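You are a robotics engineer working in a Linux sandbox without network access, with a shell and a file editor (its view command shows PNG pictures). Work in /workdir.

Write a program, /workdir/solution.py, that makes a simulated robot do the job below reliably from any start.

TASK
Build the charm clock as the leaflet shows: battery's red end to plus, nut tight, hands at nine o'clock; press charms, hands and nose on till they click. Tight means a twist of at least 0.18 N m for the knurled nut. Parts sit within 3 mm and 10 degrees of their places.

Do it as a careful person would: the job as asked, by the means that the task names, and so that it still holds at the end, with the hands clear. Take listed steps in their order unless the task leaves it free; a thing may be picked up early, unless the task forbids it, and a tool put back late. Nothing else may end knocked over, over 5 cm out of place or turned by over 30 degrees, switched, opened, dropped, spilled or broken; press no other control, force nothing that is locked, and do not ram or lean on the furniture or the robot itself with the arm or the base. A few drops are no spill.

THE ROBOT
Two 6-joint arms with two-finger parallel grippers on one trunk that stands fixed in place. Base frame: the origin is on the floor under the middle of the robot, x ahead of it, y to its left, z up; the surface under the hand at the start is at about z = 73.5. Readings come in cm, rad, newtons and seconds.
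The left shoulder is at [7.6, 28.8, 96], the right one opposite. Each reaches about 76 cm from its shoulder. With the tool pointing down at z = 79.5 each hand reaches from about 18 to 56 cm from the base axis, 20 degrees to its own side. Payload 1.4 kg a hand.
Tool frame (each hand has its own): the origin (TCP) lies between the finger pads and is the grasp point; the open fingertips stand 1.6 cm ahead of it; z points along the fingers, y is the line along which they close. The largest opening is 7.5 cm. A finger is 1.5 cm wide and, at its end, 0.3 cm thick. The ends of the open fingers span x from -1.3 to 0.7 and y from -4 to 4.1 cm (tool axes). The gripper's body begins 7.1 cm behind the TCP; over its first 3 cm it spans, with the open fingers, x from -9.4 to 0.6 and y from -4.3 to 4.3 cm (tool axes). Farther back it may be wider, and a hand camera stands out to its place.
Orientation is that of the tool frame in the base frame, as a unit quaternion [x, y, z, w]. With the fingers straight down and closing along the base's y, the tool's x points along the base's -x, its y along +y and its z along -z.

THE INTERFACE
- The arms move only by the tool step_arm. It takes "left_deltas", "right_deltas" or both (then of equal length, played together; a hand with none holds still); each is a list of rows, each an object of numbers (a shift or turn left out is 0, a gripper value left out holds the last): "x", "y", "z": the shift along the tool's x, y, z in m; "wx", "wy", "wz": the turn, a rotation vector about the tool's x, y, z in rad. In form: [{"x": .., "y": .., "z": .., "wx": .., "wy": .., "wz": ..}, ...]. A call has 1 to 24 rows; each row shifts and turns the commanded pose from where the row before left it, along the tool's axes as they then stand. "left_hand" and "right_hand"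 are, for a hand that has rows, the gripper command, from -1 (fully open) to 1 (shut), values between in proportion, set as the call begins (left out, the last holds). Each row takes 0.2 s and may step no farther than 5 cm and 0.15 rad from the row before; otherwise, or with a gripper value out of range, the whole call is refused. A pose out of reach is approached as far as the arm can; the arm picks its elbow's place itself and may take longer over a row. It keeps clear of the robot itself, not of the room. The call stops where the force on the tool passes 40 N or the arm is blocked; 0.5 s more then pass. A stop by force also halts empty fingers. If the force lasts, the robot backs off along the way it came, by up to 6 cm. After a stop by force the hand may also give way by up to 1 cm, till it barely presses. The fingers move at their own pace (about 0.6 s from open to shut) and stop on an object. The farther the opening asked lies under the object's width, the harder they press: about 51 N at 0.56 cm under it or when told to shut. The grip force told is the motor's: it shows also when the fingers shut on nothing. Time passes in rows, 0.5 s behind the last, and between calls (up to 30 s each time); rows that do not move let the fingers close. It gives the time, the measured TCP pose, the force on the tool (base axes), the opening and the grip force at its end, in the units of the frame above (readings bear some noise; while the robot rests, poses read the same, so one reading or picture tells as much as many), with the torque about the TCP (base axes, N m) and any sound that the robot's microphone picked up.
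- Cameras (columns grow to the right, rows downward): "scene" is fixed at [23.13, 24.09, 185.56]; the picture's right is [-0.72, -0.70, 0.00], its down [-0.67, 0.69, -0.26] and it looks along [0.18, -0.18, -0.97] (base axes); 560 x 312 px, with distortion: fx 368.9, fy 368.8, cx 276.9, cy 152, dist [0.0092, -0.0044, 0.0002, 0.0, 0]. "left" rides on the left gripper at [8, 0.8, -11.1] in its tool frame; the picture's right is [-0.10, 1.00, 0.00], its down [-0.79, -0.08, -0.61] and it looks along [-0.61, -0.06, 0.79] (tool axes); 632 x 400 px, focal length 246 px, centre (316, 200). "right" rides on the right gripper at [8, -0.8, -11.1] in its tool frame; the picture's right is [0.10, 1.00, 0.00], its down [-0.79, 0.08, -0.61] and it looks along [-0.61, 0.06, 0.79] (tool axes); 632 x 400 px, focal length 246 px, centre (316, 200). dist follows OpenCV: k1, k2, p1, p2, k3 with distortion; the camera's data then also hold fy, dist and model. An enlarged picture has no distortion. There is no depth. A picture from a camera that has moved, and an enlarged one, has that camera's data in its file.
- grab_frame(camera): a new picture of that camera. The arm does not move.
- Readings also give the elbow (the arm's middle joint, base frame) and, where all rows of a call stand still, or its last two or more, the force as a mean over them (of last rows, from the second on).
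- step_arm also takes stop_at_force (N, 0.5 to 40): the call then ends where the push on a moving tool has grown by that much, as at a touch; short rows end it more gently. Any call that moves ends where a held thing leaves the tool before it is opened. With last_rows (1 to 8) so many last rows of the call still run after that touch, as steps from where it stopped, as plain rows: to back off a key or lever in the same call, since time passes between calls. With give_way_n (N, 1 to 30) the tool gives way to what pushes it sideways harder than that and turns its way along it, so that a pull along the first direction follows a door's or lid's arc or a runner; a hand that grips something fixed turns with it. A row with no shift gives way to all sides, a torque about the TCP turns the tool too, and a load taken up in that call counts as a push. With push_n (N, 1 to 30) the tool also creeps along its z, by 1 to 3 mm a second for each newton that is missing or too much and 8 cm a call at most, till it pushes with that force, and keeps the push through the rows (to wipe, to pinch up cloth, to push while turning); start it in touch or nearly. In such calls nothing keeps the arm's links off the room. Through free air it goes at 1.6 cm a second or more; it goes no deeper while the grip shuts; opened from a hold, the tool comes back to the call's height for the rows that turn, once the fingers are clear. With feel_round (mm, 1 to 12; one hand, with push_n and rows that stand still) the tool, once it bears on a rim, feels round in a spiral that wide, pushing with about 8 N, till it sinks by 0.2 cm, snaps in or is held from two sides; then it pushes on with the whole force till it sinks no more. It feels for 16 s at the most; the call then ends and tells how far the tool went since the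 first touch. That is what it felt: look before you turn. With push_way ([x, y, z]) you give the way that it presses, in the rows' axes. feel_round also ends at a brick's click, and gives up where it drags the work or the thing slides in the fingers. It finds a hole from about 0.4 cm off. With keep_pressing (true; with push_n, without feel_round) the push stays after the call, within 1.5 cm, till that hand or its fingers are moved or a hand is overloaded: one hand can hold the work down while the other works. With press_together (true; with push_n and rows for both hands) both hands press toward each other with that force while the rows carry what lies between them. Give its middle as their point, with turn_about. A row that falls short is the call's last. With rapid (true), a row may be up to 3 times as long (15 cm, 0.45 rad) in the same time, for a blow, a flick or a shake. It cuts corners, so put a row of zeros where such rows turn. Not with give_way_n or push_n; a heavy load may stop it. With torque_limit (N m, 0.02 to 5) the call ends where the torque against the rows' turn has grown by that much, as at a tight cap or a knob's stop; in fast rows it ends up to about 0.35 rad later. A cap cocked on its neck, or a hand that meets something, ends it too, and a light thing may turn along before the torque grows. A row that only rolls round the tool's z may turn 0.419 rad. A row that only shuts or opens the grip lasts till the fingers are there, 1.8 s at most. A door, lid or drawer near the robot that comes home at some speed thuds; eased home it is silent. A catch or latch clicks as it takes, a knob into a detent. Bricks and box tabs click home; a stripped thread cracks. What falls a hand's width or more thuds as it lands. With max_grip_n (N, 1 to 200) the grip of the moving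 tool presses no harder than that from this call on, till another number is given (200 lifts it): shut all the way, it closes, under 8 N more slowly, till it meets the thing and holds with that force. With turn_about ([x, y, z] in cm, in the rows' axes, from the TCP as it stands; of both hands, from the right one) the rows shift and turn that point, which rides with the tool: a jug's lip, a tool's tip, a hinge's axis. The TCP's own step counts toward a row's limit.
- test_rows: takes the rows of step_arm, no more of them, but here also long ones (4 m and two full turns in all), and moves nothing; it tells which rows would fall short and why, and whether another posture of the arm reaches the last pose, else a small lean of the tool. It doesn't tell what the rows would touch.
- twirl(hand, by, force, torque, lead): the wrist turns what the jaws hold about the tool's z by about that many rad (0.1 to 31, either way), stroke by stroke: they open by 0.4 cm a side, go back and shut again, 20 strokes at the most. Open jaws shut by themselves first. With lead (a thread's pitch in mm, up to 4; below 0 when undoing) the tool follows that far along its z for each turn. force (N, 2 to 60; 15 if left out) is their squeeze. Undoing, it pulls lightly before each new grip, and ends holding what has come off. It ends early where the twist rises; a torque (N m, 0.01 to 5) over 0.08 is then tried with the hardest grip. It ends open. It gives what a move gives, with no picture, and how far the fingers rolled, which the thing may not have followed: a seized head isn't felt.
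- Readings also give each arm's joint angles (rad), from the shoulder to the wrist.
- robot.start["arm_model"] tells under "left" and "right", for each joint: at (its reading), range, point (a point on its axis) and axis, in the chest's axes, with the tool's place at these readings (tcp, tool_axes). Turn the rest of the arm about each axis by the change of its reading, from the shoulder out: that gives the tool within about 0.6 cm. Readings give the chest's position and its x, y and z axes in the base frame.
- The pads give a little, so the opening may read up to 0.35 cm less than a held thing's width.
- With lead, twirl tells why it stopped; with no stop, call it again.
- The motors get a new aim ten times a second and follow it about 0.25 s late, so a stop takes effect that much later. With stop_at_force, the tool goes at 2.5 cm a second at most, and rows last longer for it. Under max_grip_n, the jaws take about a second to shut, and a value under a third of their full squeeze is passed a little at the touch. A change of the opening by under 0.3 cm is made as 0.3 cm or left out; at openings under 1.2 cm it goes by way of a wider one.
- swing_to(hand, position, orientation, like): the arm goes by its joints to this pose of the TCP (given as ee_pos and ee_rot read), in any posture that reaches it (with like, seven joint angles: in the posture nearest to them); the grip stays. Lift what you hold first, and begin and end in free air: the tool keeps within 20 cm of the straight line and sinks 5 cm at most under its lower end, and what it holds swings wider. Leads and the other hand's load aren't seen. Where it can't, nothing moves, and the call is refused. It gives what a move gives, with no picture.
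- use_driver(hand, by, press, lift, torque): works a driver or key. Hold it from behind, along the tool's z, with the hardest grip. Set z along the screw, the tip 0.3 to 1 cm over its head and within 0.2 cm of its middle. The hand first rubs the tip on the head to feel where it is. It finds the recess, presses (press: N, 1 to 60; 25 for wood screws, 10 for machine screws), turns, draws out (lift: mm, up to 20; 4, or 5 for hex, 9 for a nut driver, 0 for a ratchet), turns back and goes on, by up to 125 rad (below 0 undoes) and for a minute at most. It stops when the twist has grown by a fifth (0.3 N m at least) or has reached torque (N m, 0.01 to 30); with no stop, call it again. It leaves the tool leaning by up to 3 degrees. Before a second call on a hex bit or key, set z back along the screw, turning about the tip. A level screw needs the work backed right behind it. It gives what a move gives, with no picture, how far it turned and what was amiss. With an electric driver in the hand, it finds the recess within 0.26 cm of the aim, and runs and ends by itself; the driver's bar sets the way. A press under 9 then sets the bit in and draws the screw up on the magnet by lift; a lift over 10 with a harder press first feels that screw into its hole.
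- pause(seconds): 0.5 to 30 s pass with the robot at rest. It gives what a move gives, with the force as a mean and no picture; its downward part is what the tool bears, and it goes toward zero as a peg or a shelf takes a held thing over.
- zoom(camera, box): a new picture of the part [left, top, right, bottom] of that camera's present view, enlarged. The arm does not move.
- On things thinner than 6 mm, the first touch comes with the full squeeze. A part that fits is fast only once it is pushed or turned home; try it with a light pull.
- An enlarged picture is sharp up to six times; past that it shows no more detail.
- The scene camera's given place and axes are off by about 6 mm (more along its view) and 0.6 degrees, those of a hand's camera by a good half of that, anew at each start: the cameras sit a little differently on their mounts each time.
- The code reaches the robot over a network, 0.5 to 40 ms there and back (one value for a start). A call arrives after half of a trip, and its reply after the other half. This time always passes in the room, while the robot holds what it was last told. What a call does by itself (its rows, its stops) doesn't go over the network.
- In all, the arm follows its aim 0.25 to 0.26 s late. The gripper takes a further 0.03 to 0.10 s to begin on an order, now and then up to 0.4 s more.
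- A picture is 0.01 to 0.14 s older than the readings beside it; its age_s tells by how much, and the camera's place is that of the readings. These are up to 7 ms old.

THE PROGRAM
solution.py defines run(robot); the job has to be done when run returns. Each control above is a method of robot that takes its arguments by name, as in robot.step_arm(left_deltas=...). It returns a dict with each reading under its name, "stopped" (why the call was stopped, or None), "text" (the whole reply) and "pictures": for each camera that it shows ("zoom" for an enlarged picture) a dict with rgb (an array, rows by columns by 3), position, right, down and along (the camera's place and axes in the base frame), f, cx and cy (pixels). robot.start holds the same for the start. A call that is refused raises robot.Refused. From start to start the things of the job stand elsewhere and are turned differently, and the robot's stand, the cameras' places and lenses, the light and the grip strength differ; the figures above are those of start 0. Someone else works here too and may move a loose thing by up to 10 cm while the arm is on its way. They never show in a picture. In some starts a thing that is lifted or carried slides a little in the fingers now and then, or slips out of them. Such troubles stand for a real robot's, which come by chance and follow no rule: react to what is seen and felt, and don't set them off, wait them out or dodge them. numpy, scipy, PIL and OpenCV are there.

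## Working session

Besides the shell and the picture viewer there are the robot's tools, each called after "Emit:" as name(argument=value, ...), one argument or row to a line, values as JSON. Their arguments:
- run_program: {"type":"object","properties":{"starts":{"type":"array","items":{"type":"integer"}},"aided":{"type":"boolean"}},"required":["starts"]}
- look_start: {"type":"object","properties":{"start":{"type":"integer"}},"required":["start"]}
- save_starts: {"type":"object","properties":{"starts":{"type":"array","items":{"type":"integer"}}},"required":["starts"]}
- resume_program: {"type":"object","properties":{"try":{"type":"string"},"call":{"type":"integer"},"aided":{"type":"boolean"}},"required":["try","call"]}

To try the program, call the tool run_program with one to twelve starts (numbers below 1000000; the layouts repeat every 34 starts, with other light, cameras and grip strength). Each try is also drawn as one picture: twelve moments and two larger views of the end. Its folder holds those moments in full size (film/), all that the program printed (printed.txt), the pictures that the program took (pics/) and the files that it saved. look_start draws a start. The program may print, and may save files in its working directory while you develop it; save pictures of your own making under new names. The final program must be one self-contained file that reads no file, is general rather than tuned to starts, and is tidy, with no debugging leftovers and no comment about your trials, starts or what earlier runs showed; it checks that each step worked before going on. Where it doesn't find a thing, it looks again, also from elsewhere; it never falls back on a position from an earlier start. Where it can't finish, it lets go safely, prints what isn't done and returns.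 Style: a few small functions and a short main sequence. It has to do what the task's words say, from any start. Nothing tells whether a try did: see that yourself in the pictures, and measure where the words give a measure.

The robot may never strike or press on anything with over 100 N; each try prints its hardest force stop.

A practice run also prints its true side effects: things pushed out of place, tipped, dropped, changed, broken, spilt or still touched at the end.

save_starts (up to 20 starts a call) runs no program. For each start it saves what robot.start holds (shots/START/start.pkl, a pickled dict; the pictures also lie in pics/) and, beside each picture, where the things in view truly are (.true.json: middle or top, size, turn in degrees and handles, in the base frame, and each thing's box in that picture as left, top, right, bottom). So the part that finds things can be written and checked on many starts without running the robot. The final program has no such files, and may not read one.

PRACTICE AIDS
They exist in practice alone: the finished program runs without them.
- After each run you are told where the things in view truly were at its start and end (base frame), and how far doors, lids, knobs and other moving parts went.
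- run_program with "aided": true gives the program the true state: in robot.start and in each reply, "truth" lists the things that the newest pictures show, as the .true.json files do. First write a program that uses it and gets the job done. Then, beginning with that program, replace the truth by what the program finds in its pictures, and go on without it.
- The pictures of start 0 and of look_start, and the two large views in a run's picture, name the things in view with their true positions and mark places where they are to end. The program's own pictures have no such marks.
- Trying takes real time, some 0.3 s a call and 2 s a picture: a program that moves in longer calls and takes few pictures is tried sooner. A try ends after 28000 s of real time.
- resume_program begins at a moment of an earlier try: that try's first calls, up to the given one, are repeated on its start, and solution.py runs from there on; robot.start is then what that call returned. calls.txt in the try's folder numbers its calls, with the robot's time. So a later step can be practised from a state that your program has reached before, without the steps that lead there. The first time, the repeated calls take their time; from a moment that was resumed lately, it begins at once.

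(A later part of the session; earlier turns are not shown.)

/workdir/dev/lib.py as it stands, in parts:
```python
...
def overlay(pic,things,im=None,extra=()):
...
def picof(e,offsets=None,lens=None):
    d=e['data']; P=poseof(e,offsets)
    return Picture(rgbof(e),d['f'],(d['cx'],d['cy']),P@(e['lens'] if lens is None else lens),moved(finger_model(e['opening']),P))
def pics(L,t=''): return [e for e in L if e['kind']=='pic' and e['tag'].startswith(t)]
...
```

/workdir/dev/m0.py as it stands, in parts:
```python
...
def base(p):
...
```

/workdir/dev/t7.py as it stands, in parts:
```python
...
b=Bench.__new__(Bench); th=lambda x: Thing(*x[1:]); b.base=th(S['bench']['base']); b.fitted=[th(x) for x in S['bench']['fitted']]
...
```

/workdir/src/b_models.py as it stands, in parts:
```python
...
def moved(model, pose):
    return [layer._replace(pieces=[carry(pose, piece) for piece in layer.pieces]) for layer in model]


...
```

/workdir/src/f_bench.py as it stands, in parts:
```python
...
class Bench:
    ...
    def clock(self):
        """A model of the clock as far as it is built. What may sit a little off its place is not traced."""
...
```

View /tmp/a.png

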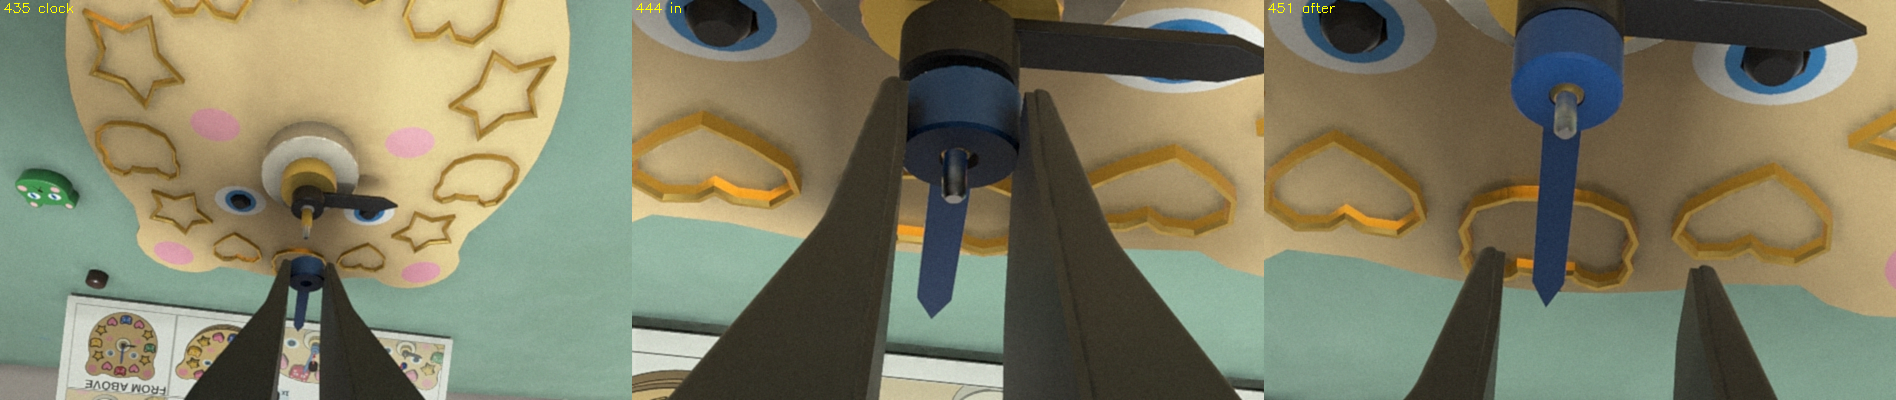

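```bash
cd /workdir/dev; cat >> t7.py <<'E'
ims=[]
for c in (444,451):
    pic=picof([e for e in pics(L) if e['call']==c][0]); ims.append(overlay(pic,[moved(b.clock(),b.base.pose)]))
cv2.imwrite('/tmp/a.png',np.hstack(ims)[...,::-1])
for e in L:
    if 414<=e['call']<=452 and (e['kind']=='step' or e['tag']=='clock'): print(e['call'],e['kind'],e['reading'], e['reply']['time'] if e['kind']=='step' else '',len(e.get('rows',[])))
E
python t7.py | tail -34; sed -n '445,453p' /workdir/runs/027_start2/calls.txt
```

```text
435 [('bear face dial', [46.1, 5.0, 77.4], 0, -90.0), ('hour hand', [46.1, 6.7, 79.8], 0, -90.0), ('minute hand', [48.7, 5.1, 83.7], 0, -90.0)] 371.2 300.5 301.9
450 [('bear face dial', [46.1, 5.1, 77.4], 0, -90.0), ('hour hand', [46.1, 6.8, 79.8], 0, -90.0), ('minute hand', [48.8, 5.0, 80.8], 0, -90.0)] 387.3 302.4 315.0
451 [('bear face dial', [46.1, 5.1, 77.4], 0, -90.0), ('hour hand', [46.1, 6.8, 79.8], 0, -90.0), ('minute hand', [48.8, 5.0, 80.8], 0, -90.0)] 1228.0 307.8 392.5
414 step [ 0.04  1.14  0.84  0.88 -0.14 -0.37] 800.9 4
416 step [ 0.72  1.08  0.69  1.16 -0.27 -0.73] 804.3 14
417 pic [ 0.72  1.08  0.69  1.16 -0.27 -0.73]  0
419 step [ 0.73  1.08  0.69  1.12 -0.27 -0.74] 806.0 5
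420 step [ 0.73  1.09  0.72  1.13 -0.28 -0.73] 807.7 6
421 step [ 0.73  1.08  0.78  1.06 -0.27 -0.74] 809.4 6
422 step [ 0.73  1.07  0.81  1.04 -0.27 -0.73] 811.1 6
423 step [ 0.73  1.07  0.8   1.04 -0.27 -0.73] 812.4 4
425 step [ 0.73  1.06  0.81  1.04 -0.27 -0.73] 813.8 4
426 step [ 0.73  1.08  0.74  1.11 -0.27 -0.73] 815.1 4
427 pic [ 0.73  1.08  0.74  1.11 -0.27 -0.73]  0
429 step [ 0.73  1.07  0.72  1.11 -0.27 -0.74] 816.8 5
430 step [ 0.73  1.08  0.71  1.13 -0.27 -0.73] 818.5 6
431 step [ 0.73  1.09  0.73  1.13 -0.26 -0.73] 819.8 4
433 step [ 0.73  1.1   0.72  1.13 -0.26 -0.73] 821.1 4
434 step [ 0.73  1.11  0.63  1.19 -0.27 -0.73] 822.5 4
435 pic [ 0.73  1.11  0.63  1.19 -0.27 -0.73]  0
437 step [ 0.73  1.07  0.79  1.07 -0.27 -0.73] 824.2 5
438 step [ 0.73  1.08  0.78  1.07 -0.27 -0.74] 825.9 6
439 step [ 0.73  1.07  0.8   1.05 -0.27 -0.73] 827.6 6
440 step [ 0.73  1.07  0.82  1.03 -0.27 -0.73] 829.4 6
441 step [ 0.73  1.07  0.82  1.03 -0.27 -0.74] 831.1 6
442 step [ 0.73  1.07  0.82  1.03 -0.27 -0.74] 832.8 6
443 step [ 0.73  1.08  0.82  1.03 -0.27 -0.74] 834.1 4
445 step [ 0.73  1.07  0.82  1.03 -0.27 -0.74] 835.6 5
446 step [ 0.73  1.08  0.83  1.03 -0.27 -0.74] 837.5 7
447 step [ 0.73  1.08  0.81  1.04 -0.27 -0.74] 840.5 12
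448 step [ 0.73  1.08  0.82  1.02 -0.26 -0.74] 841.8 3
449 step [ 0.73  1.14  0.57  1.24 -0.26 -0.73] 842.9 3
450 pic [ 0.73  1.14  0.57  1.24 -0.26 -0.73]  0
452 step [ 0.27  1.22  0.79  0.62  0.01 -0.02] 848.1 15
445 835.6 s step_arm
446 837.5 s step_arm
447 840.5 s step_arm
448 841.8 s step_arm
449 842.9 s step_arm
450 842.9 s zoom
451 843.0 s zoom
452 848.1 s step_arm
453 848.1 s zoom
```

View /tmp/a.png

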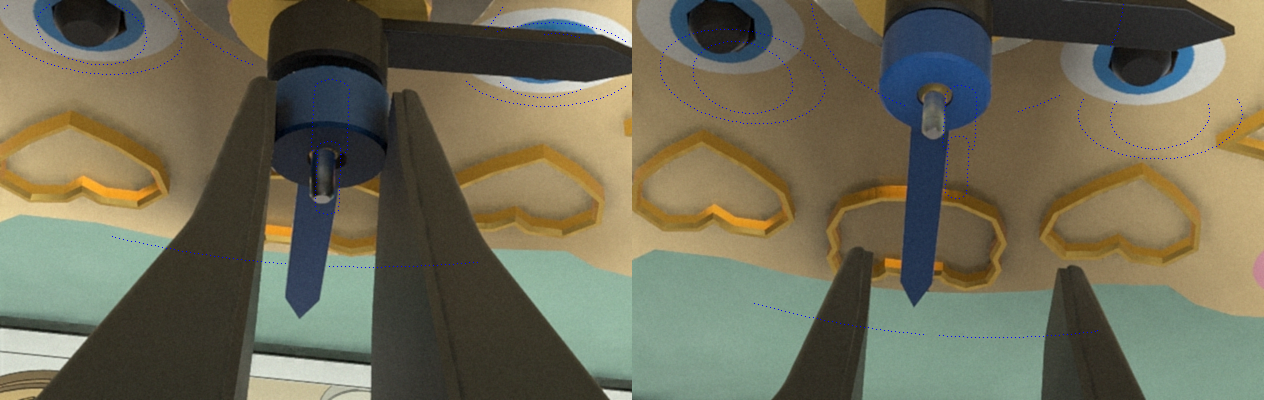

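```bash
cd /workdir; ls; ls src dev runs; wc -l src/*.py dev/*.py; cat dev/mk.sh
```

```text
__pycache__
dev
pics
runs
shots
solution.py
src
start0
dev:
basesets.pkl
cal.pkl
core0.py
dbg.py
dialsets.pkl
e1.py
e2.py
e3.py
e4.py
e5.py
f1.py
k1.py
k2.py
kin0.py
kin1.py
lib.py
m0.py
mk.sh
mont.py
obs.pkl
obs.py
p3.py
p4.py
parts.pkl
pfit.py
pfit2.py
r1.py
rect.py
show.py
show2.py
t.py
t2.py
t3.py
t4.py
t5.py
t6.py
t7.py
t8.py
v1.py
x1.py
x10.py
x11.py
x12.py
x2.py
x3.py
x4.py
x5.py
x6.py
x7.py
x8.py
x9.py

runs:
002_start1
003_start0
004_start0
005_start0
006_start0
007_start0
008_start1
009_start2
010_start0
010_start1
010_start2
010_start3
011_start11
011_start14
011_start17
011_start2
011_start5
011_start8
012_start17
012_start2
013_start2
014_start2
015_start2
016_start2
017_start2
018_start2
019_start2
020_start2
021_start2
022_start2
023_start2
024_start2
025_start2
026_start2
027_start2

src:
a_geometry.py
b_models.py
c_vision.py
d_arm.py
e_calibrate.py
f_bench.py
g_plan.py
h_handle.py
i_fit.py
    78 src/a_geometry.py
   247 src/b_models.py
   244 src/c_vision.py
   201 src/d_arm.py
    85 src/e_calibrate.py
   163 src/f_bench.py
    75 src/g_plan.py
   134 src/h_handle.py
   126 src/i_fit.py
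    85 dev/core0.py
    58 dev/dbg.py
    48 dev/e1.py
    55 dev/e2.py
    20 dev/e3.py
    22 dev/e4.py
    14 dev/e5.py
    25 dev/f1.py
    27 dev/k1.py
    11 dev/k2.py
    95 dev/kin0.py
    26 dev/kin1.py
    47 dev/lib.py
    80 dev/m0.py
    13 dev/mont.py
    22 dev/obs.py
    20 dev/p3.py
   101 dev/p4.py
    58 dev/pfit.py
    42 dev/pfit2.py
    20 dev/r1.py
    28 dev/rect.py
    12 dev/show.py
     9 dev/show2.py
    10 dev/t.py
    12 dev/t2.py
    11 dev/t3.py
    26 dev/t4.py
    17 dev/t5.py
    13 dev/t6.py
    26 dev/t7.py
    13 dev/t8.py
     6 dev/v1.py
    31 dev/x1.py
    31 dev/x10.py
    13 dev/x11.py
     5 dev/x12.py
    31 dev/x2.py
     8 dev/x3.py
    33 dev/x4.py
    32 dev/x5.py
    19 dev/x6.py
    26 dev/x7.py
    45 dev/x8.py
    16 dev/x9.py
  2715 total
#!/bin/bash
# mk.sh script [run call]
cd /workdir; cat src/[a-y]_*.py dev/dbg.py "$1" > solution.py
if [ -n "$2" ]; then echo "STATE='$(base64 -w0 runs/$2/state_$3.pkl)'" >> solution.py; fi
python -m py_compile solution.py
```

```bash
cd /workdir; cat src/a_geometry.py src/b_models.py
```

```text
"""Builds the charm clock in the leaflet's order: battery, dial, nut, bears, hearts, stars, hands, nose.

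Parts are found by matching solid models to the pictures. Each arm calibrates itself on the clock's base,
and every fit is steered by the hand camera. Lengths are in cm, poses are 4 x 4 matrices in the base frame.
"""
from collections import namedtuple
from dataclasses import dataclass

import cv2
import numpy as np
from numpy.linalg import inv, norm
from scipy import ndimage
from scipy.optimize import least_squares
from scipy.spatial.transform import Rotation

TABLE = 73.5


class Trouble(Exception):
    """A step did not work out."""


# ---------------------------------------------------------------- geometry

def turn(axis, angle):
    """Pose(s) that turn about the x, y or z axis (0, 1, 2)."""
    angle = np.asarray(angle, float)
    pose = np.tile(np.eye(4), angle.shape + (1, 1))
    i, j = (axis + 1) % 3, (axis + 2) % 3
    pose[..., i, i] = pose[..., j, j] = np.cos(angle)
    pose[..., j, i], pose[..., i, j] = np.sin(angle), -np.sin(angle)
    return pose


def shift(x=0.0, y=0.0, z=0.0):
    pose = np.eye(4)
    pose[:3, 3] = x, y, z
    return pose


def flat(x, y, z, yaw):
    return shift(x, y, z) @ turn(2, yaw)


def twist(six):
    """The pose for a shift and a rotation vector."""
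    pose = shift(*six[:3])
    pose[:3, :3] = Rotation.from_rotvec(six[3:]).as_matrix()
    return pose


def untwist(pose):
    return np.concatenate([pose[..., :3, 3], Rotation.from_matrix(pose[..., :3, :3]).as_rotvec()], -1)


def carry(pose, points):
    """Points moved by one pose, or by each of many."""
    if pose.ndim == 2:
        return np.asarray(points) @ pose[:3, :3].T + pose[:3, 3]
    return np.asarray(points) @ pose[..., :3, :3].swapaxes(-1, -2) + pose[..., None, :3, 3]


def yaw_of(pose):
    return np.arctan2(pose[1, 0] - pose[0, 1], pose[0, 0] + pose[1, 1])


def lean_of(pose):
    return np.arccos(np.clip(pose[2, 2], -1, 1))


def wrap(angle, period=2 * np.pi):
    return (angle + period / 2) % period - period / 2


def apart(a, b):
    return norm(a[:2, 3] - b[:2, 3])


# ---------------------------------------------------------------- solid models
# A model is a list of layers, painted in order. A layer is a union of convex point clouds of one colour.

Layer = namedtuple('Layer', 'colour pieces traced', defaults=[True])

MAT, WOOD, TAN, BLACK = (150, 175, 150), (206, 174, 119), (248, 220, 155), (59, 58, 54)
GOLD, WHITE, ROSE, IRIS = (192, 157, 66), (258, 260, 234), (278, 196, 198), (100, 160, 212)
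RED, GREEN, BLUE, YELLOW, PINK = (215, 45, 65), (80, 152, 85), (56, 128, 207), (275, 218, 35), (229, 165, 192)
BASE_TOP, DIAL_SEAT, DIAL_FACE, MUZZLE_TOP, RIM_HEIGHT = 1.14, 3.06, 0.6, 1.69, 0.28
SHAFT = ((0.394, 5.56), (0.304, 6.35), (0.217, 7.35), (0.141, 8.19))
BATTERY_Y, RING = -5.58, 8.3
# Sections through a finger: tool z, least and greatest x, thickness.
FINGER = np.array([[1.6, -0.39, 0.49, 0.24], [1.48, -0.75, 0.615, 0.275], [-1.15, -2.67, 0.615, 0.75], [-5.2, -5.45, 0.615, 2.44]])


def oval(a, b=None, x=0.0, y=0.0, power=1.0, count=32):
    angle = np.arange(count) * 2 * np.pi / count
    unit = np.c_[np.cos(angle), np.sin(angle)]
    return np.sign(unit) * abs(unit) ** power * [a, b or a] + [x, y]


def prism(outline, *heights):
    return np.vstack([np.c_[outline, np.full(len(outline), z)] for z in heights])


def block(x0, x1, y0, y1, *heights):
    return prism([[x0, y0], [x1, y0], [x1, y1], [x0, y1]], *heights)


def lathe(*profile, x=0.0, y=0.0, count=32):
    return np.vstack([prism(oval(r, r, x, y, count=count), z) for r, z in profile])


def bevelled(outline, low, high, bevel):
    outline = np.asarray(outline, float)
    along = np.roll(outline, -1, 0) - np.roll(outline, 1, 0)
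    outward = along[:, ::-1] * [1, -1] / norm(along, axis=1, keepdims=True) * bevel
    return np.vstack([prism(outline - (1 - np.cos(a)) * outward, low + bevel * (1 - np.sin(a)), high - bevel * (1 - np.sin(a)))
                      for a in np.radians([0, 25, 50, 90])])


def mirrored(half):
    return np.vstack([half, np.multiply(half[::-1], [-1, 1])])


def pair(piece):
    return [piece, piece * [-1, 1, 1]]


def moved(model, pose):
    return [layer._replace(pieces=[carry(pose, piece) for piece in layer.pieces]) for layer in model]


def points_of(model):
    return np.vstack([piece for layer in model for piece in layer.pieces])


def shaft_model(low):
    lows = [low] + [top for _, top in SHAFT]
    colours = ((163, 140, 66), (150, 148, 128), (163, 140, 66), (137, 135, 110))
    return [Layer(colour, [lathe((r, max(z, low)), (r, top))])
            for colour, z, (r, top) in zip(colours, lows, SHAFT) if top > low]


def base_model():
    top, y = BASE_TOP, BATTERY_Y
    corners = np.vstack([oval(0.3, 0.3, i, j, count=12) for i in (-2.49, 2.49) for j in (-2.49, 2.49)])
    black = [bevelled(cv2.convexHull(corners.astype(np.float32))[:, 0], top, DIAL_SEAT, 0.29)]
    black += pair(lathe((0.78, top), (0.78, DIAL_SEAT), x=3.6, y=3.0))
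    black += pair(lathe((0.48, top), (0.48, 3.78), (0.29, 3.97), x=3.6, y=3.0))
    black += pair(block(2.63, 2.91, y - 1.06, y + 1.06, top, 2.0))
    for side in (-1, 1):
        black += pair(block(1.32, 2.91, y + side * 0.78, y + side * 1.06, top, 2.0))
    posts = [lathe((0.6, top), (0.6, DIAL_SEAT), x=i, y=j) for i in (-5.9, 5.9) for j in (-5.9, 5.9)]
    minus, plus = pair(block(-4.21, -3.36, y - 0.09, y + 0.09, top))
    return [Layer(WOOD, [lathe((9.37, 0), (9.37, top), count=96)]),
            Layer((191, 80, 62), [plus, block(3.69, 3.88, y - 0.42, y + 0.42, top)]), Layer(BLACK, [minus]),
            Layer(WOOD, posts, False), Layer(BLACK, black)] + shaft_model(DIAL_SEAT)


def dial_model():
    face, disc = DIAL_FACE, oval(10.56, count=120)
    brow = pair(prism([[0, 0], [10.2, 2.8], [9.9, 5.6], [5.7, 9.7], [4.0, 9.8]], 0, face))
    ears = pair(prism(oval(2.6, 2.6, 8.05, 8.05), 0, face))
    return [Layer(TAN, [prism(np.vstack([disc[55:], disc[:6]]), 0, face), prism(disc[23:38], 0, face)]),
            Layer(TAN, brow + ears + [prism(np.vstack([disc[23:38] * 0.99, [[-8, 0], [8, 0]]]), face)], False),
            Layer(ROSE, pair(prism(oval(1.3, 1.3, 8.49, 8.49), face)) + pair(prism(oval(1.11, 0.81, 4.4, -1.6), face))),
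            Layer(WHITE, pair(prism(oval(1.41, 1.11, 3.6, 3.0), face))),
            Layer(IRIS, pair(prism(oval(0.85, 0.85, 3.6, 3.0), face))),
            Layer(BLACK, pair(prism(oval(0.56, 0.56, 3.6, 3.0), face)), False),
            Layer(WHITE, [lathe((2.28, face), (2.28, MUZZLE_TOP), count=64)]),
            Layer(BLACK, [lathe((0.43, MUZZLE_TOP))])]


def bear_model(colour):
    head = mirrored([[0.02, -1.22], [0.42, -1.21], [0.84, -1.12], [1.2, -0.94], [1.46, -0.69], [1.57, -0.39],
                     [1.615, -0.08], [1.56, 0.21], [1.46, 0.52], [1.23, 0.79], [0.87, 0.98], [0.42, 1.04], [0.02, 1.07]])
    top = 1.11
    body = [bevelled(head, 0, top, 0.125)] + pair(bevelled(oval(0.46, 0.52, 1.153, 0.868, count=24), 0, top, 0.125))
    spots = pair(prism(oval(0.217, 0.217, 1.197, 1.012), top)) + pair(prism(oval(0.28, 0.237, 1.062, -0.46), top))
    return [Layer(colour, body), Layer((245, 215, 220), spots),
            Layer(WHITE, pair(prism(oval(0.386, 0.266, 0.686, 0.175), top))),
            Layer(IRIS, pair(prism(oval(0.17, 0.25, 0.686, 0.175), top)), False)]


def heart_model():
    half = [[-0.03, -1.27], [0.09, -1.26], [0.31, -1.12], [0.64, -0.78], [0.96, -0.47], [1.19, -0.2], [1.32, 0.04],
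            [1.4, 0.325], [1.38, 0.64], [1.21, 0.91], [0.95, 1.1], [0.625, 1.105], [0.355, 0.98], [0.145, 0.83],
            [0.045, 0.6], [-0.4, -0.1], [-0.3, -0.9]]
    return [Layer(PINK, pair(bevelled(half, 0, 1.11, 0.125)))]


def star_model():
    flanks = [[0.45, 0], [0.405, 0.8], [0.126, 1.38], [0.044, 1.472], [0.01, 1.502]], [[0.5, 0], [0.589, 0.6], [0.317, 0.95]]
    rays = [bevelled(mirrored(flank), 0, 1.085, 0.1) for flank in flanks]
    return [Layer(GOLD, [carry(turn(2, k * 2 * np.pi / 5), ray) for k in range(5) for ray in rays])]


def hand_model(colour, length, half_width, hole):
    blade = mirrored([[half_width, 0.3], [half_width, length - 0.77], [0.001, length]])
    return [Layer(colour, [prism(blade, 0.035, 0.18), lathe((0.742, 0), (0.742, 0.8))]),
            Layer(tuple(np.multiply(colour, 0.4)), [lathe((hole, 0.8))], False)]


def nose_model():
    angle = np.radians(np.arange(0, 91, 15))
    return [Layer((75, 48, 42), [lathe((0.87, 0), *zip(0.41 + 0.46 * np.cos(angle), 0.915 + 0.39 * np.sin(angle)))])]


def battery_model():
    cell = [Layer(GREEN, [lathe((0.69, -2.45), (0.69, 1.33))]), Layer((175, 60, 52), [lathe((0.69, 1.33), (0.69, 2.45))])]
    return moved(cell, shift(z=0.7) @ turn(1, np.pi / 2))


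def finger_model(opening):
    """The fingers and the gripper's body in the tool frame."""
    def slab(*levels):
        return np.vstack([block(x0, x1, opening / 2, opening / 2 + thick, z) for z, x0, x1, thick in levels])
    tip, root = slab(*FINGER[:3]), slab(*FINGER[2:])
    return [Layer(BLACK, [tip, tip * [1, -1, 1], root, root * [1, -1, 1]]),
            Layer(BLACK, [block(-9.4, 1.0, -6.5, 6.5, -6.6, -11)], False)]


# A grip: the heading across the jaws and its middle in the part's frame, the width there, the fingertips' height,
# and a cost (from 3 up it only serves to fetch the part).
Grip = namedtuple('Grip', 'heading x y width tip cost')
Kind = namedtuple('Kind', 'model symmetry grips')


def both_ways(*grips):
    return [grip._replace(heading=np.radians(grip.heading + half)) for grip in grips for half in (0, 180)]


def any_way(width, tip, cost, y=0.0):
    return both_ways(*[Grip(heading, 0, y, width, tip, cost) for heading in range(0, 180, 15)])


BEAR_GRIPS = both_ways(Grip(90, 0, 0.1, 3.17, 0.45, 0), Grip(0, 0, -0.1, 2.4, 0.45, 0.5)) + any_way(3.3, 0.3, 4)
HEART_GRIPS = both_ways(Grip(135, 0.1, -0.15, 2.35, 0.45, 0), Grip(45, -0.1, -0.15, 2.35, 0.45, 0),
                        Grip(90, 0, 0.4, 2.8, 0.45, 0.7)) + any_way(2.7, 0.3, 4, 0.1)
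STAR_GRIPS = both_ways(*[Grip(90 + a, -0.46 * np.sin(np.radians(a)), 0.46 * np.cos(np.radians(a)), 2.85, 0.45, 0)
                         for a in range(0, 360, 72)])
HAND_GRIPS = both_ways(*[Grip(90 + a, 0, 0, 1.48, 0.22, abs(a) / 30) for a in (-20, -10, 0, 10, 20)]) + any_way(1.48, 0.33, 5)
BATTERY_GRIPS = both_ways(Grip(0, 0, 0, 1.38, 0.3, 0), Grip(90, 0, 0, 4.9, 0.3, 3),
                          *[Grip(a, 0, 0, 2.0, 0.3, 3 + abs(a) / 20) for a in (-45, -30, -15, 15, 30, 45)])
KINDS = {
    'base': Kind(base_model(), 1, []),
    'battery': Kind(battery_model(), 1, BATTERY_GRIPS),
    'dial': Kind(dial_model(), 1, any_way(4.56, 0.85, 0)),
    'nut': Kind([Layer(GOLD, [lathe((1.255, 0), (1.255, 0.9), count=48)]), Layer((70, 55, 25), [lathe((0.425, 0.9))])],
                24, any_way(2.5, 0.25, 0)),
    'green bear': Kind(bear_model(GREEN), 1, BEAR_GRIPS),
    'blue bear': Kind(bear_model(BLUE), 1, BEAR_GRIPS),
    'yellow bear': Kind(bear_model(YELLOW), 1, BEAR_GRIPS),
    'red bear': Kind(bear_model(RED), 1, BEAR_GRIPS),
    'heart': Kind(heart_model(), 1, HEART_GRIPS),
    'star': Kind(star_model(), 5, STAR_GRIPS),
    'hour hand': Kind(hand_model((54, 53, 50), 4.19, 0.395, 0.31), 1, HAND_GRIPS),
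    'minute hand': Kind(hand_model((66, 118, 195), 6.15, 0.274, 0.23), 1, HAND_GRIPS),
    'nose': Kind(nose_model(), 24, any_way(1.74, 0.25, 0)),
}


@dataclass(eq=False)
class Thing:
    """A thing, with the share of its outline and the likeness of its colours where it was seen."""
    name: str
    pose: np.ndarray
    share: float = 0.0
    likeness: float = 0.0

    @property
    def score(self):
        return self.share + self.likeness

    @property
    def model(self):
        return KINDS[self.name].model

    @property
    def layers(self):
        return moved(self.model, self.pose)

    @property
    def middle(self):
        points = points_of(self.model)
        return carry(self.pose, (points.min(0) + points.max(0)) / 2)

    @property
    def radius(self):
        return norm(points_of(self.model)[:, :2], axis=1).max()

    def overlaps(self, other):
        return norm((self.middle - other.middle)[:2]) < 2.2

    def turns(self):
        """The poses in which it looks the same as now."""
        symmetry = KINDS[self.name].symmetry
        return self.pose @ turn(2, np.arange(symmetry) * 2 * np.pi / symmetry)



# ---------------------------------------------------------------- the leaflet

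# A step: the part, its place on the base, how far above that it may first touch and where it rests unpressed,
# and whether it has to click.
Step = namedtuple('Step', 'name place entry rest clicks')


def charm(name, hour):
    angle = hour * np.pi / 6
    return Step(name, shift(RING * np.sin(angle), RING * np.cos(angle), DIAL_SEAT + DIAL_FACE), RIM_HEIGHT, 0, True)


def on_shaft(name, height, rest, clicks, yaw=0.0):
    return Step(name, flat(0, 0, height, yaw), SHAFT[-1][1] - height, rest, clicks)


STEPS = [Step('battery', shift(0, BATTERY_Y, BASE_TOP), 0.9, 0.45, True),
         on_shaft('dial', DIAL_SEAT, 0, False), on_shaft('nut', DIAL_SEAT + MUZZLE_TOP, 0.45, False),
         charm('green bear', 9), charm('blue bear', 6), charm('yellow bear', 3), charm('red bear', 12),
         *[charm('heart', hour) for hour in (11, 1, 5, 7)], *[charm('star', hour) for hour in (10, 2, 4, 8)],
         on_shaft('hour hand', 5.7, 0, True, np.pi / 2), on_shaft('minute hand', 6.5, 0, True),
         on_shaft('nose', 7.35, 0, True)]
FINISHED = [layer for step in STEPS for layer in Thing(step.name, step.place).layers]
```

```bash
cd /workdir; cat src/c_vision.py
```

```text
# ---------------------------------------------------------------- vision

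LYING = (0.3, 0.3, 0.4, 0.01, 0.01, 0.15)


def tone(rgb):
    """Colour as logarithms, with brightness counting little, so that light and shade matter less."""
    logs = np.log(np.asarray(rgb, np.float32) + 6)
    return logs - 0.7 * logs.mean(-1, keepdims=True)


def shaded(colour, beside):
    """The colour of a side face, which is darker and mirrors what lies beside it."""
    beside = np.asarray(beside, float)
    return np.asarray(colour) * 0.5 * (beside / beside.mean(-1, keepdims=True)) ** 0.8


def glaring(colour):
    return 0.6 * np.asarray(colour) + 0.4 * np.array(WHITE)


class Picture:
    def __init__(self, rgb, focal, centre, camera, fingers=()):
        self.rgb, self.focal, self.centre, self.camera = rgb, focal, np.asarray(centre, float), camera
        self.fingers = list(fingers)
        self.size = np.array(rgb.shape[1::-1])
        self.smooth = cv2.GaussianBlur(rgb.astype(np.float32), (0, 0), 0.7)
        self.tone = tone(self.smooth)

    def project(self, points):
        local = (np.asarray(points) - self.camera[:3, 3]) @ self.camera[:3, :3]
        return self.centre + self.focal * local[..., :2] / np.maximum(local[..., 2:], 0.3)

    def on_plane(self, pixels, z):
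        rays = np.insert((pixels - self.centre) / self.focal, 2, 1, axis=-1) @ self.camera[:3, :3].T
        return self.camera[:3, 3] + rays * (z - self.camera[2, 3]) / np.minimum(rays[..., 2:], -1e-3)

    def scale(self, point):
        """Pixels for a centimetre at this point."""
        return self.focal / max((point - self.camera[:3, 3]) @ self.camera[:3, 2], 0.3)

    def paint(self, layers):
        """A map of the layer on top at each pixel, and the outlines of the traced pieces."""
        labels, outlines = np.full(self.size[::-1], -1, np.int16), []
        for index, layer in enumerate(layers):
            for piece in layer.pieces:
                pixels = self.project(piece)
                if (pixels.max(0) > 0).all() and (pixels.min(0) < self.size).all():
                    hull = cv2.convexHull(pixels.astype(np.float32), returnPoints=False)[:, 0]
                    cv2.fillConvexPoly(labels, np.round((pixels[hull] - 0.5) * 16).astype(np.int32), index, shift=4)
                    if layer.traced:
                        outlines.append((index, piece[hull], pixels[hull]))
        return labels, outlines


def camera_pose(data):
    pose = shift(*data['position'])
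    pose[:3, :3] = Rotation.from_matrix(np.c_[data['right'], data['down'], data['along']]).as_matrix()
    return pose


def outline_samples(picture, layers, own):
    """Points on the visible outlines of the layers in the range own, with normals and the colours on both sides."""
    labels, outlines = picture.paint(layers)
    rows = [np.zeros((0, 6))]
    for index, corners, pixels in outlines:
        if index in own:
            sides = np.roll(pixels, -1, 0) - pixels
            lengths = norm(sides, axis=1) + 1e-9
            ends = np.cumsum(lengths)
            marks = np.arange(2, ends[-1], 4)
            i = np.searchsorted(ends, marks)
            share = ((ends[i] - marks) / lengths[i])[:, None]
            rows.append(np.c_[corners[i] * share + np.roll(corners, -1, 0)[i] * (1 - share),
                              sides[i, ::-1] * [1, -1] / lengths[i, None], np.full(len(i), index)])
    rows = np.vstack(rows)
    pixels = picture.project(rows[:, :3])
    inside = ((pixels > 4) & (pixels < picture.size - 4)).all(1)
    rows, pixels = rows[inside], pixels[inside]
    inner, outer = (labels[tuple((pixels + step * rows[:, 3:5]).astype(int).T[::-1])] for step in (-1.3, 1.6))
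    colours = np.array([layer.colour for layer in layers] + [MAT], float)
    seen = (inner == rows[:, 5]) & (outer < inner) & (colours[inner] != colours[outer]).any(1)
    return rows[seen, :3], rows[seen, 3:5], colours[inner[seen]], colours[outer[seen]]


def find_edges(picture, pixels, normals, inner, outer, reach):
    """Along each normal: where the colour changes from inner to outer, and how well it does."""
    steps = np.arange(-reach - 2, reach + 2.01, 0.5)
    path = pixels[:, None] + steps[:, None] * normals[:, None] - 0.5
    across = normals[:, None, ::-1] * [-1.2, 1.2]

    def sample(image):
        return sum(cv2.remap(image, (path + k * across).astype(np.float32), None, cv2.INTER_LINEAR,
                             borderMode=cv2.BORDER_REPLICATE) for k in (-1, 0, 1)) / 3

    tones, scores = sample(picture.tone), []
    change = tones[:, :-8] - tones[:, 8:]
    for colour in (inner, shaded(inner, outer), glaring(inner)):
        wanted = (tone(colour) - tone(outer))[:, None]
        size = norm(wanted, axis=2) + 1e-6
        along = (change * wanted).sum(2) / size
        aside = np.sqrt(np.maximum((change ** 2).sum(2) - along ** 2, 0))
        scores.append((np.minimum(along, 1.2 * size + 0.2 * along) - 0.7 * aside) / size)
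    score = np.max(scores, 0)
    row, best = np.arange(len(pixels)), np.argmax(score * (1 - 0.3 * (steps[4:-4] / reach) ** 2), 1)
    ramp = sample(picture.smooth)[row[:, None], best[:, None] + np.arange(9)]
    span = (ramp[:, 0] - ramp[:, 8])[:, None]
    share = np.clip(((ramp - ramp[:, 8:]) * span).sum(2) / ((span ** 2).sum(2) + 1e-6), -0.2, 1.2)
    offset = steps[best] + 0.5 * (share.sum(1) - 0.5)
    return pixels + offset[:, None] * normals, np.clip((score[row, best] - 0.15) / 0.3, 0, 1)


def refine(picture, model, prior, spread, reach=0.3, behind=(), before=None, start=None):
    """Fits a model's outlines to the picture. Returns its pose and the share of the outline that was found."""
    behind, before = list(behind), picture.fingers if before is None else list(before)
    own = range(len(behind), len(behind) + len(model))
    stiffness = 1 / np.square(spread)
    six = np.zeros(6) if start is None else untwist(inv(prior) @ start)
    widest = np.clip(reach * picture.scale(prior[:3, 3]), 4, 40)
    for pixel_reach in np.geomspace(widest, 3, int(2 + widest ** 0.5)).round():
        pose = prior @ twist(six)
        points, normals, inner, outer = outline_samples(picture, behind + moved(model, pose) + before, own)
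        if len(points) < 12:
            return pose, 0.0
        edges, trust = find_edges(picture, picture.project(points), normals, inner, outer, pixel_reach)
        points = carry(inv(pose), points)

        def misfit(values):
            return ((picture.project(carry(prior @ twist(values), points)) - edges) * normals).sum(1)

        for tolerance in np.maximum(0.6, pixel_reach / 3 * 0.75 ** np.arange(4)):
            error = misfit(six)
            slope = np.stack([(misfit(six + 1e-4 * unit) - error) / 1e-4 for unit in np.eye(6)], 1)
            weight = trust / (1 + (error / tolerance) ** 2) ** 2 / (3 * tolerance) ** 2
            six = six - np.linalg.solve(slope.T @ (slope * weight[:, None]) + np.diag(stiffness),
                                        slope.T @ (weight * error) + stiffness * six)
    return prior @ twist(six), float(np.mean(trust * (abs(misfit(six)) < 1.5)))


def against_mat(picture):
    """The picture with the mat's light and shade evened out, a mask of the bare mat, and one of the open view."""
    grid = np.dstack(np.meshgrid(*(np.arange(n) + 0.5 for n in picture.size)))
    places = picture.on_plane(grid, TABLE)
    fingers = (picture.paint(picture.fingers)[0] >= 0).astype(np.uint8)
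    view = cv2.dilate(fingers, np.ones((5, 5), np.uint8)) == 0
    hue = picture.tone - picture.tone.mean(2, keepdims=True)
    mat_hue = tone(MAT) - tone(MAT).mean()
    mat = view & (norm(hue - mat_hue, axis=2) < 0.2) & (hue[..., 1] - hue[..., 0] > 0) & (hue[..., 1] > 0.03)
    mat &= (abs(places[..., 0] - 48) < 34) & (abs(places[..., 1]) < 65)
    if mat.sum() < 500:
        return picture.smooth, mat, view
    local = np.median(picture.smooth[mat], axis=0) * np.ones_like(picture.smooth)
    scale = picture.scale(np.median(places[mat], axis=0))
    for blur in (8, 3, 1.5):
        even = picture.smooth / local * MAT
        if blur < 8:
            mat = view & (norm(tone(even) - tone(MAT), axis=2) < 0.15)
        small = cv2.resize(np.dstack([picture.smooth, np.ones(mat.shape)]) * mat[..., None], None, fx=0.125, fy=0.125,
                           interpolation=cv2.INTER_AREA)
        sums = cv2.resize(cv2.GaussianBlur(small, (0, 0), blur * scale / 8), tuple(map(int, picture.size)))
        local = (sums[..., :3] + 0.02 * local) / (sums[..., 3:] + 0.02)
    even = (picture.smooth / local * MAT).astype(np.float32)
    return even, view & (norm(tone(even) - tone(MAT), axis=2) < 0.17), view


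def match(picture, even, view, name, place, slack, yaws=None):
    """Slides and turns a coloured drawing of the part over the picture. Returns the likeliest poses, with scores."""
    model, symmetry = KINDS[name].model, KINDS[name].symmetry
    points = points_of(model)
    middle = (points.min(0) + points.max(0)) / 2
    radius = norm(points - middle, axis=1).max()
    place = np.r_[place[:2], place[2] + middle[2]]
    pixels = picture.project(place + prism(oval(radius), -middle[2], middle[2]))
    zoom = min(1.0, (34 + 3 * radius) / np.ptp(pixels, axis=0).max())
    pad = int(slack * picture.scale(place) * zoom) + 1
    corner, size = pixels.min(0) - 4 / zoom, np.ceil(np.ptp(pixels, axis=0) * zoom).astype(int) + 9
    warp = np.c_[np.eye(2) * zoom, pad - (corner - 0.5) * zoom - 0.5]
    patch, valid = (cv2.warpAffine(cv2.GaussianBlur(image, (0, 0), 0.3 / zoom), warp, tuple(map(int, size + 2 * pad)))
                    for image in (even, view.astype(np.float32)))
    tones = tone(patch)
    from_mat = norm(tones - tone(MAT), axis=2)
    gains = []
    for layer in model:
        off = unlike(tones, layer.colour)
        gains.append(((from_mat - off) / (from_mat + off + 0.05) * (valid > 0.9)).astype(np.float32))
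    clutter = (np.clip(from_mat / 0.2 - 0.6, 0, 1) * (valid > 0.9)).astype(np.float32)
    canvas = Picture(np.zeros((*size[::-1], 3)), picture.focal * zoom, (picture.centre - corner) * zoom, picture.camera)
    found = []
    for yaw in np.radians(np.arange(0, 360 / symmetry, 15 if symmetry > 5 else 10)) if yaws is None else yaws:
        pose = flat(*place, yaw) @ shift(*-middle)
        labels = canvas.paint(moved(model, pose))[0]
        body = (labels >= 0).astype(np.float32)
        fringe = cv2.dilate(body, np.ones((7, 7), np.uint8)) - cv2.dilate(body, np.ones((3, 3), np.uint8))
        total = sum(cv2.matchTemplate(gain, (labels == index).astype(np.float32), cv2.TM_CCORR) for index, gain in enumerate(gains))
        _, score, _, at = cv2.minMaxLoc((total - 0.5 * cv2.matchTemplate(clutter, fringe, cv2.TM_CCORR)) / (body.sum() + 1))
        moved_to = picture.on_plane(picture.project(place) + (np.array(at) - pad) / zoom, place[2])
        found.append(Thing(name, shift(*(moved_to - place)) @ pose, likeness=score))
    scores = np.array([thing.score for thing in found])
    peaks = (scores >= ndimage.maximum_filter1d(scores, 5, mode='wrap')) & (scores > scores.max() - 0.1)
    return [found[index] for index in np.argsort(-scores) if peaks[index]][:4]


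def unlike(tones, colour):
    """How far tones are from a colour in light, in shade or in glare."""
    looks = [colour, shaded(colour, MAT), np.multiply(colour, 0.6), glaring(colour), WHITE]
    return (norm(tones[..., None, :] - tone(looks), axis=-1) + [0, 0.03, 0.03, 0.05, 0.12]).min(-1)


def blobs(picture, even, mat, view):
    """Patches that stand out from the mat: the place on the table, the area in cm2 and the tones of each."""
    solid = cv2.morphologyEx((view & ~mat).astype(np.uint8), cv2.MORPH_OPEN, np.ones((2, 2), np.uint8))
    count, labels, stats, centres = cv2.connectedComponentsWithStats(solid)
    for index in range(1, count):
        place = picture.on_plane(centres[index] + 0.5, TABLE + 0.5) - [0, 0, 0.5]
        if stats[index, 4] > 25 and 12 < place[0] < 82 and abs(place[1]) < 68:
            yield place, stats[index, 4] / picture.scale(place) ** 2, tone(even[labels == index])


def identify(picture, even, view, name, place, slack, spread, reach, yaws=None):
    """The best fit of a kind of thing near a place."""
    best = Thing(name, shift(*place))
    for guess in match(picture, even, view, name, place, slack, yaws):
        nearby = yaw_of(guess.pose) + np.radians([-5, 0, 5])
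        guess = match(picture, even, view, name, np.r_[guess.middle[:2], place[2]], 0.3 * slack + 0.2, nearby)[0]
        if guess.likeness > 0.05:
            fit = Thing(name, *refine(picture, guess.model, guess.pose, spread, reach), guess.likeness)
            best = max(best, fit, key=lambda thing: thing.score)
    return best


def spot(picture, names):
    """The small parts that lie on the mat in this picture."""
    even, mat, view = against_mat(picture)
    found = []
    for place, area, tones in blobs(picture, even, mat, view):
        if 1.0 < area < 30:
            fits = [identify(picture, even, view, name, place, 0.8 if area < 12 else 2.5, LYING, 0.2)
                    for name in names if np.mean(unlike(tones, KINDS[name].model[0].colour) < 0.3) > 0.25]
            for thing in sorted(fits, key=lambda fit: -fit.score):
                if thing.share > 0.6 and thing.score > 0.9 and not any(map(thing.overlaps, found)):
                    found.append(thing)
    return found
```

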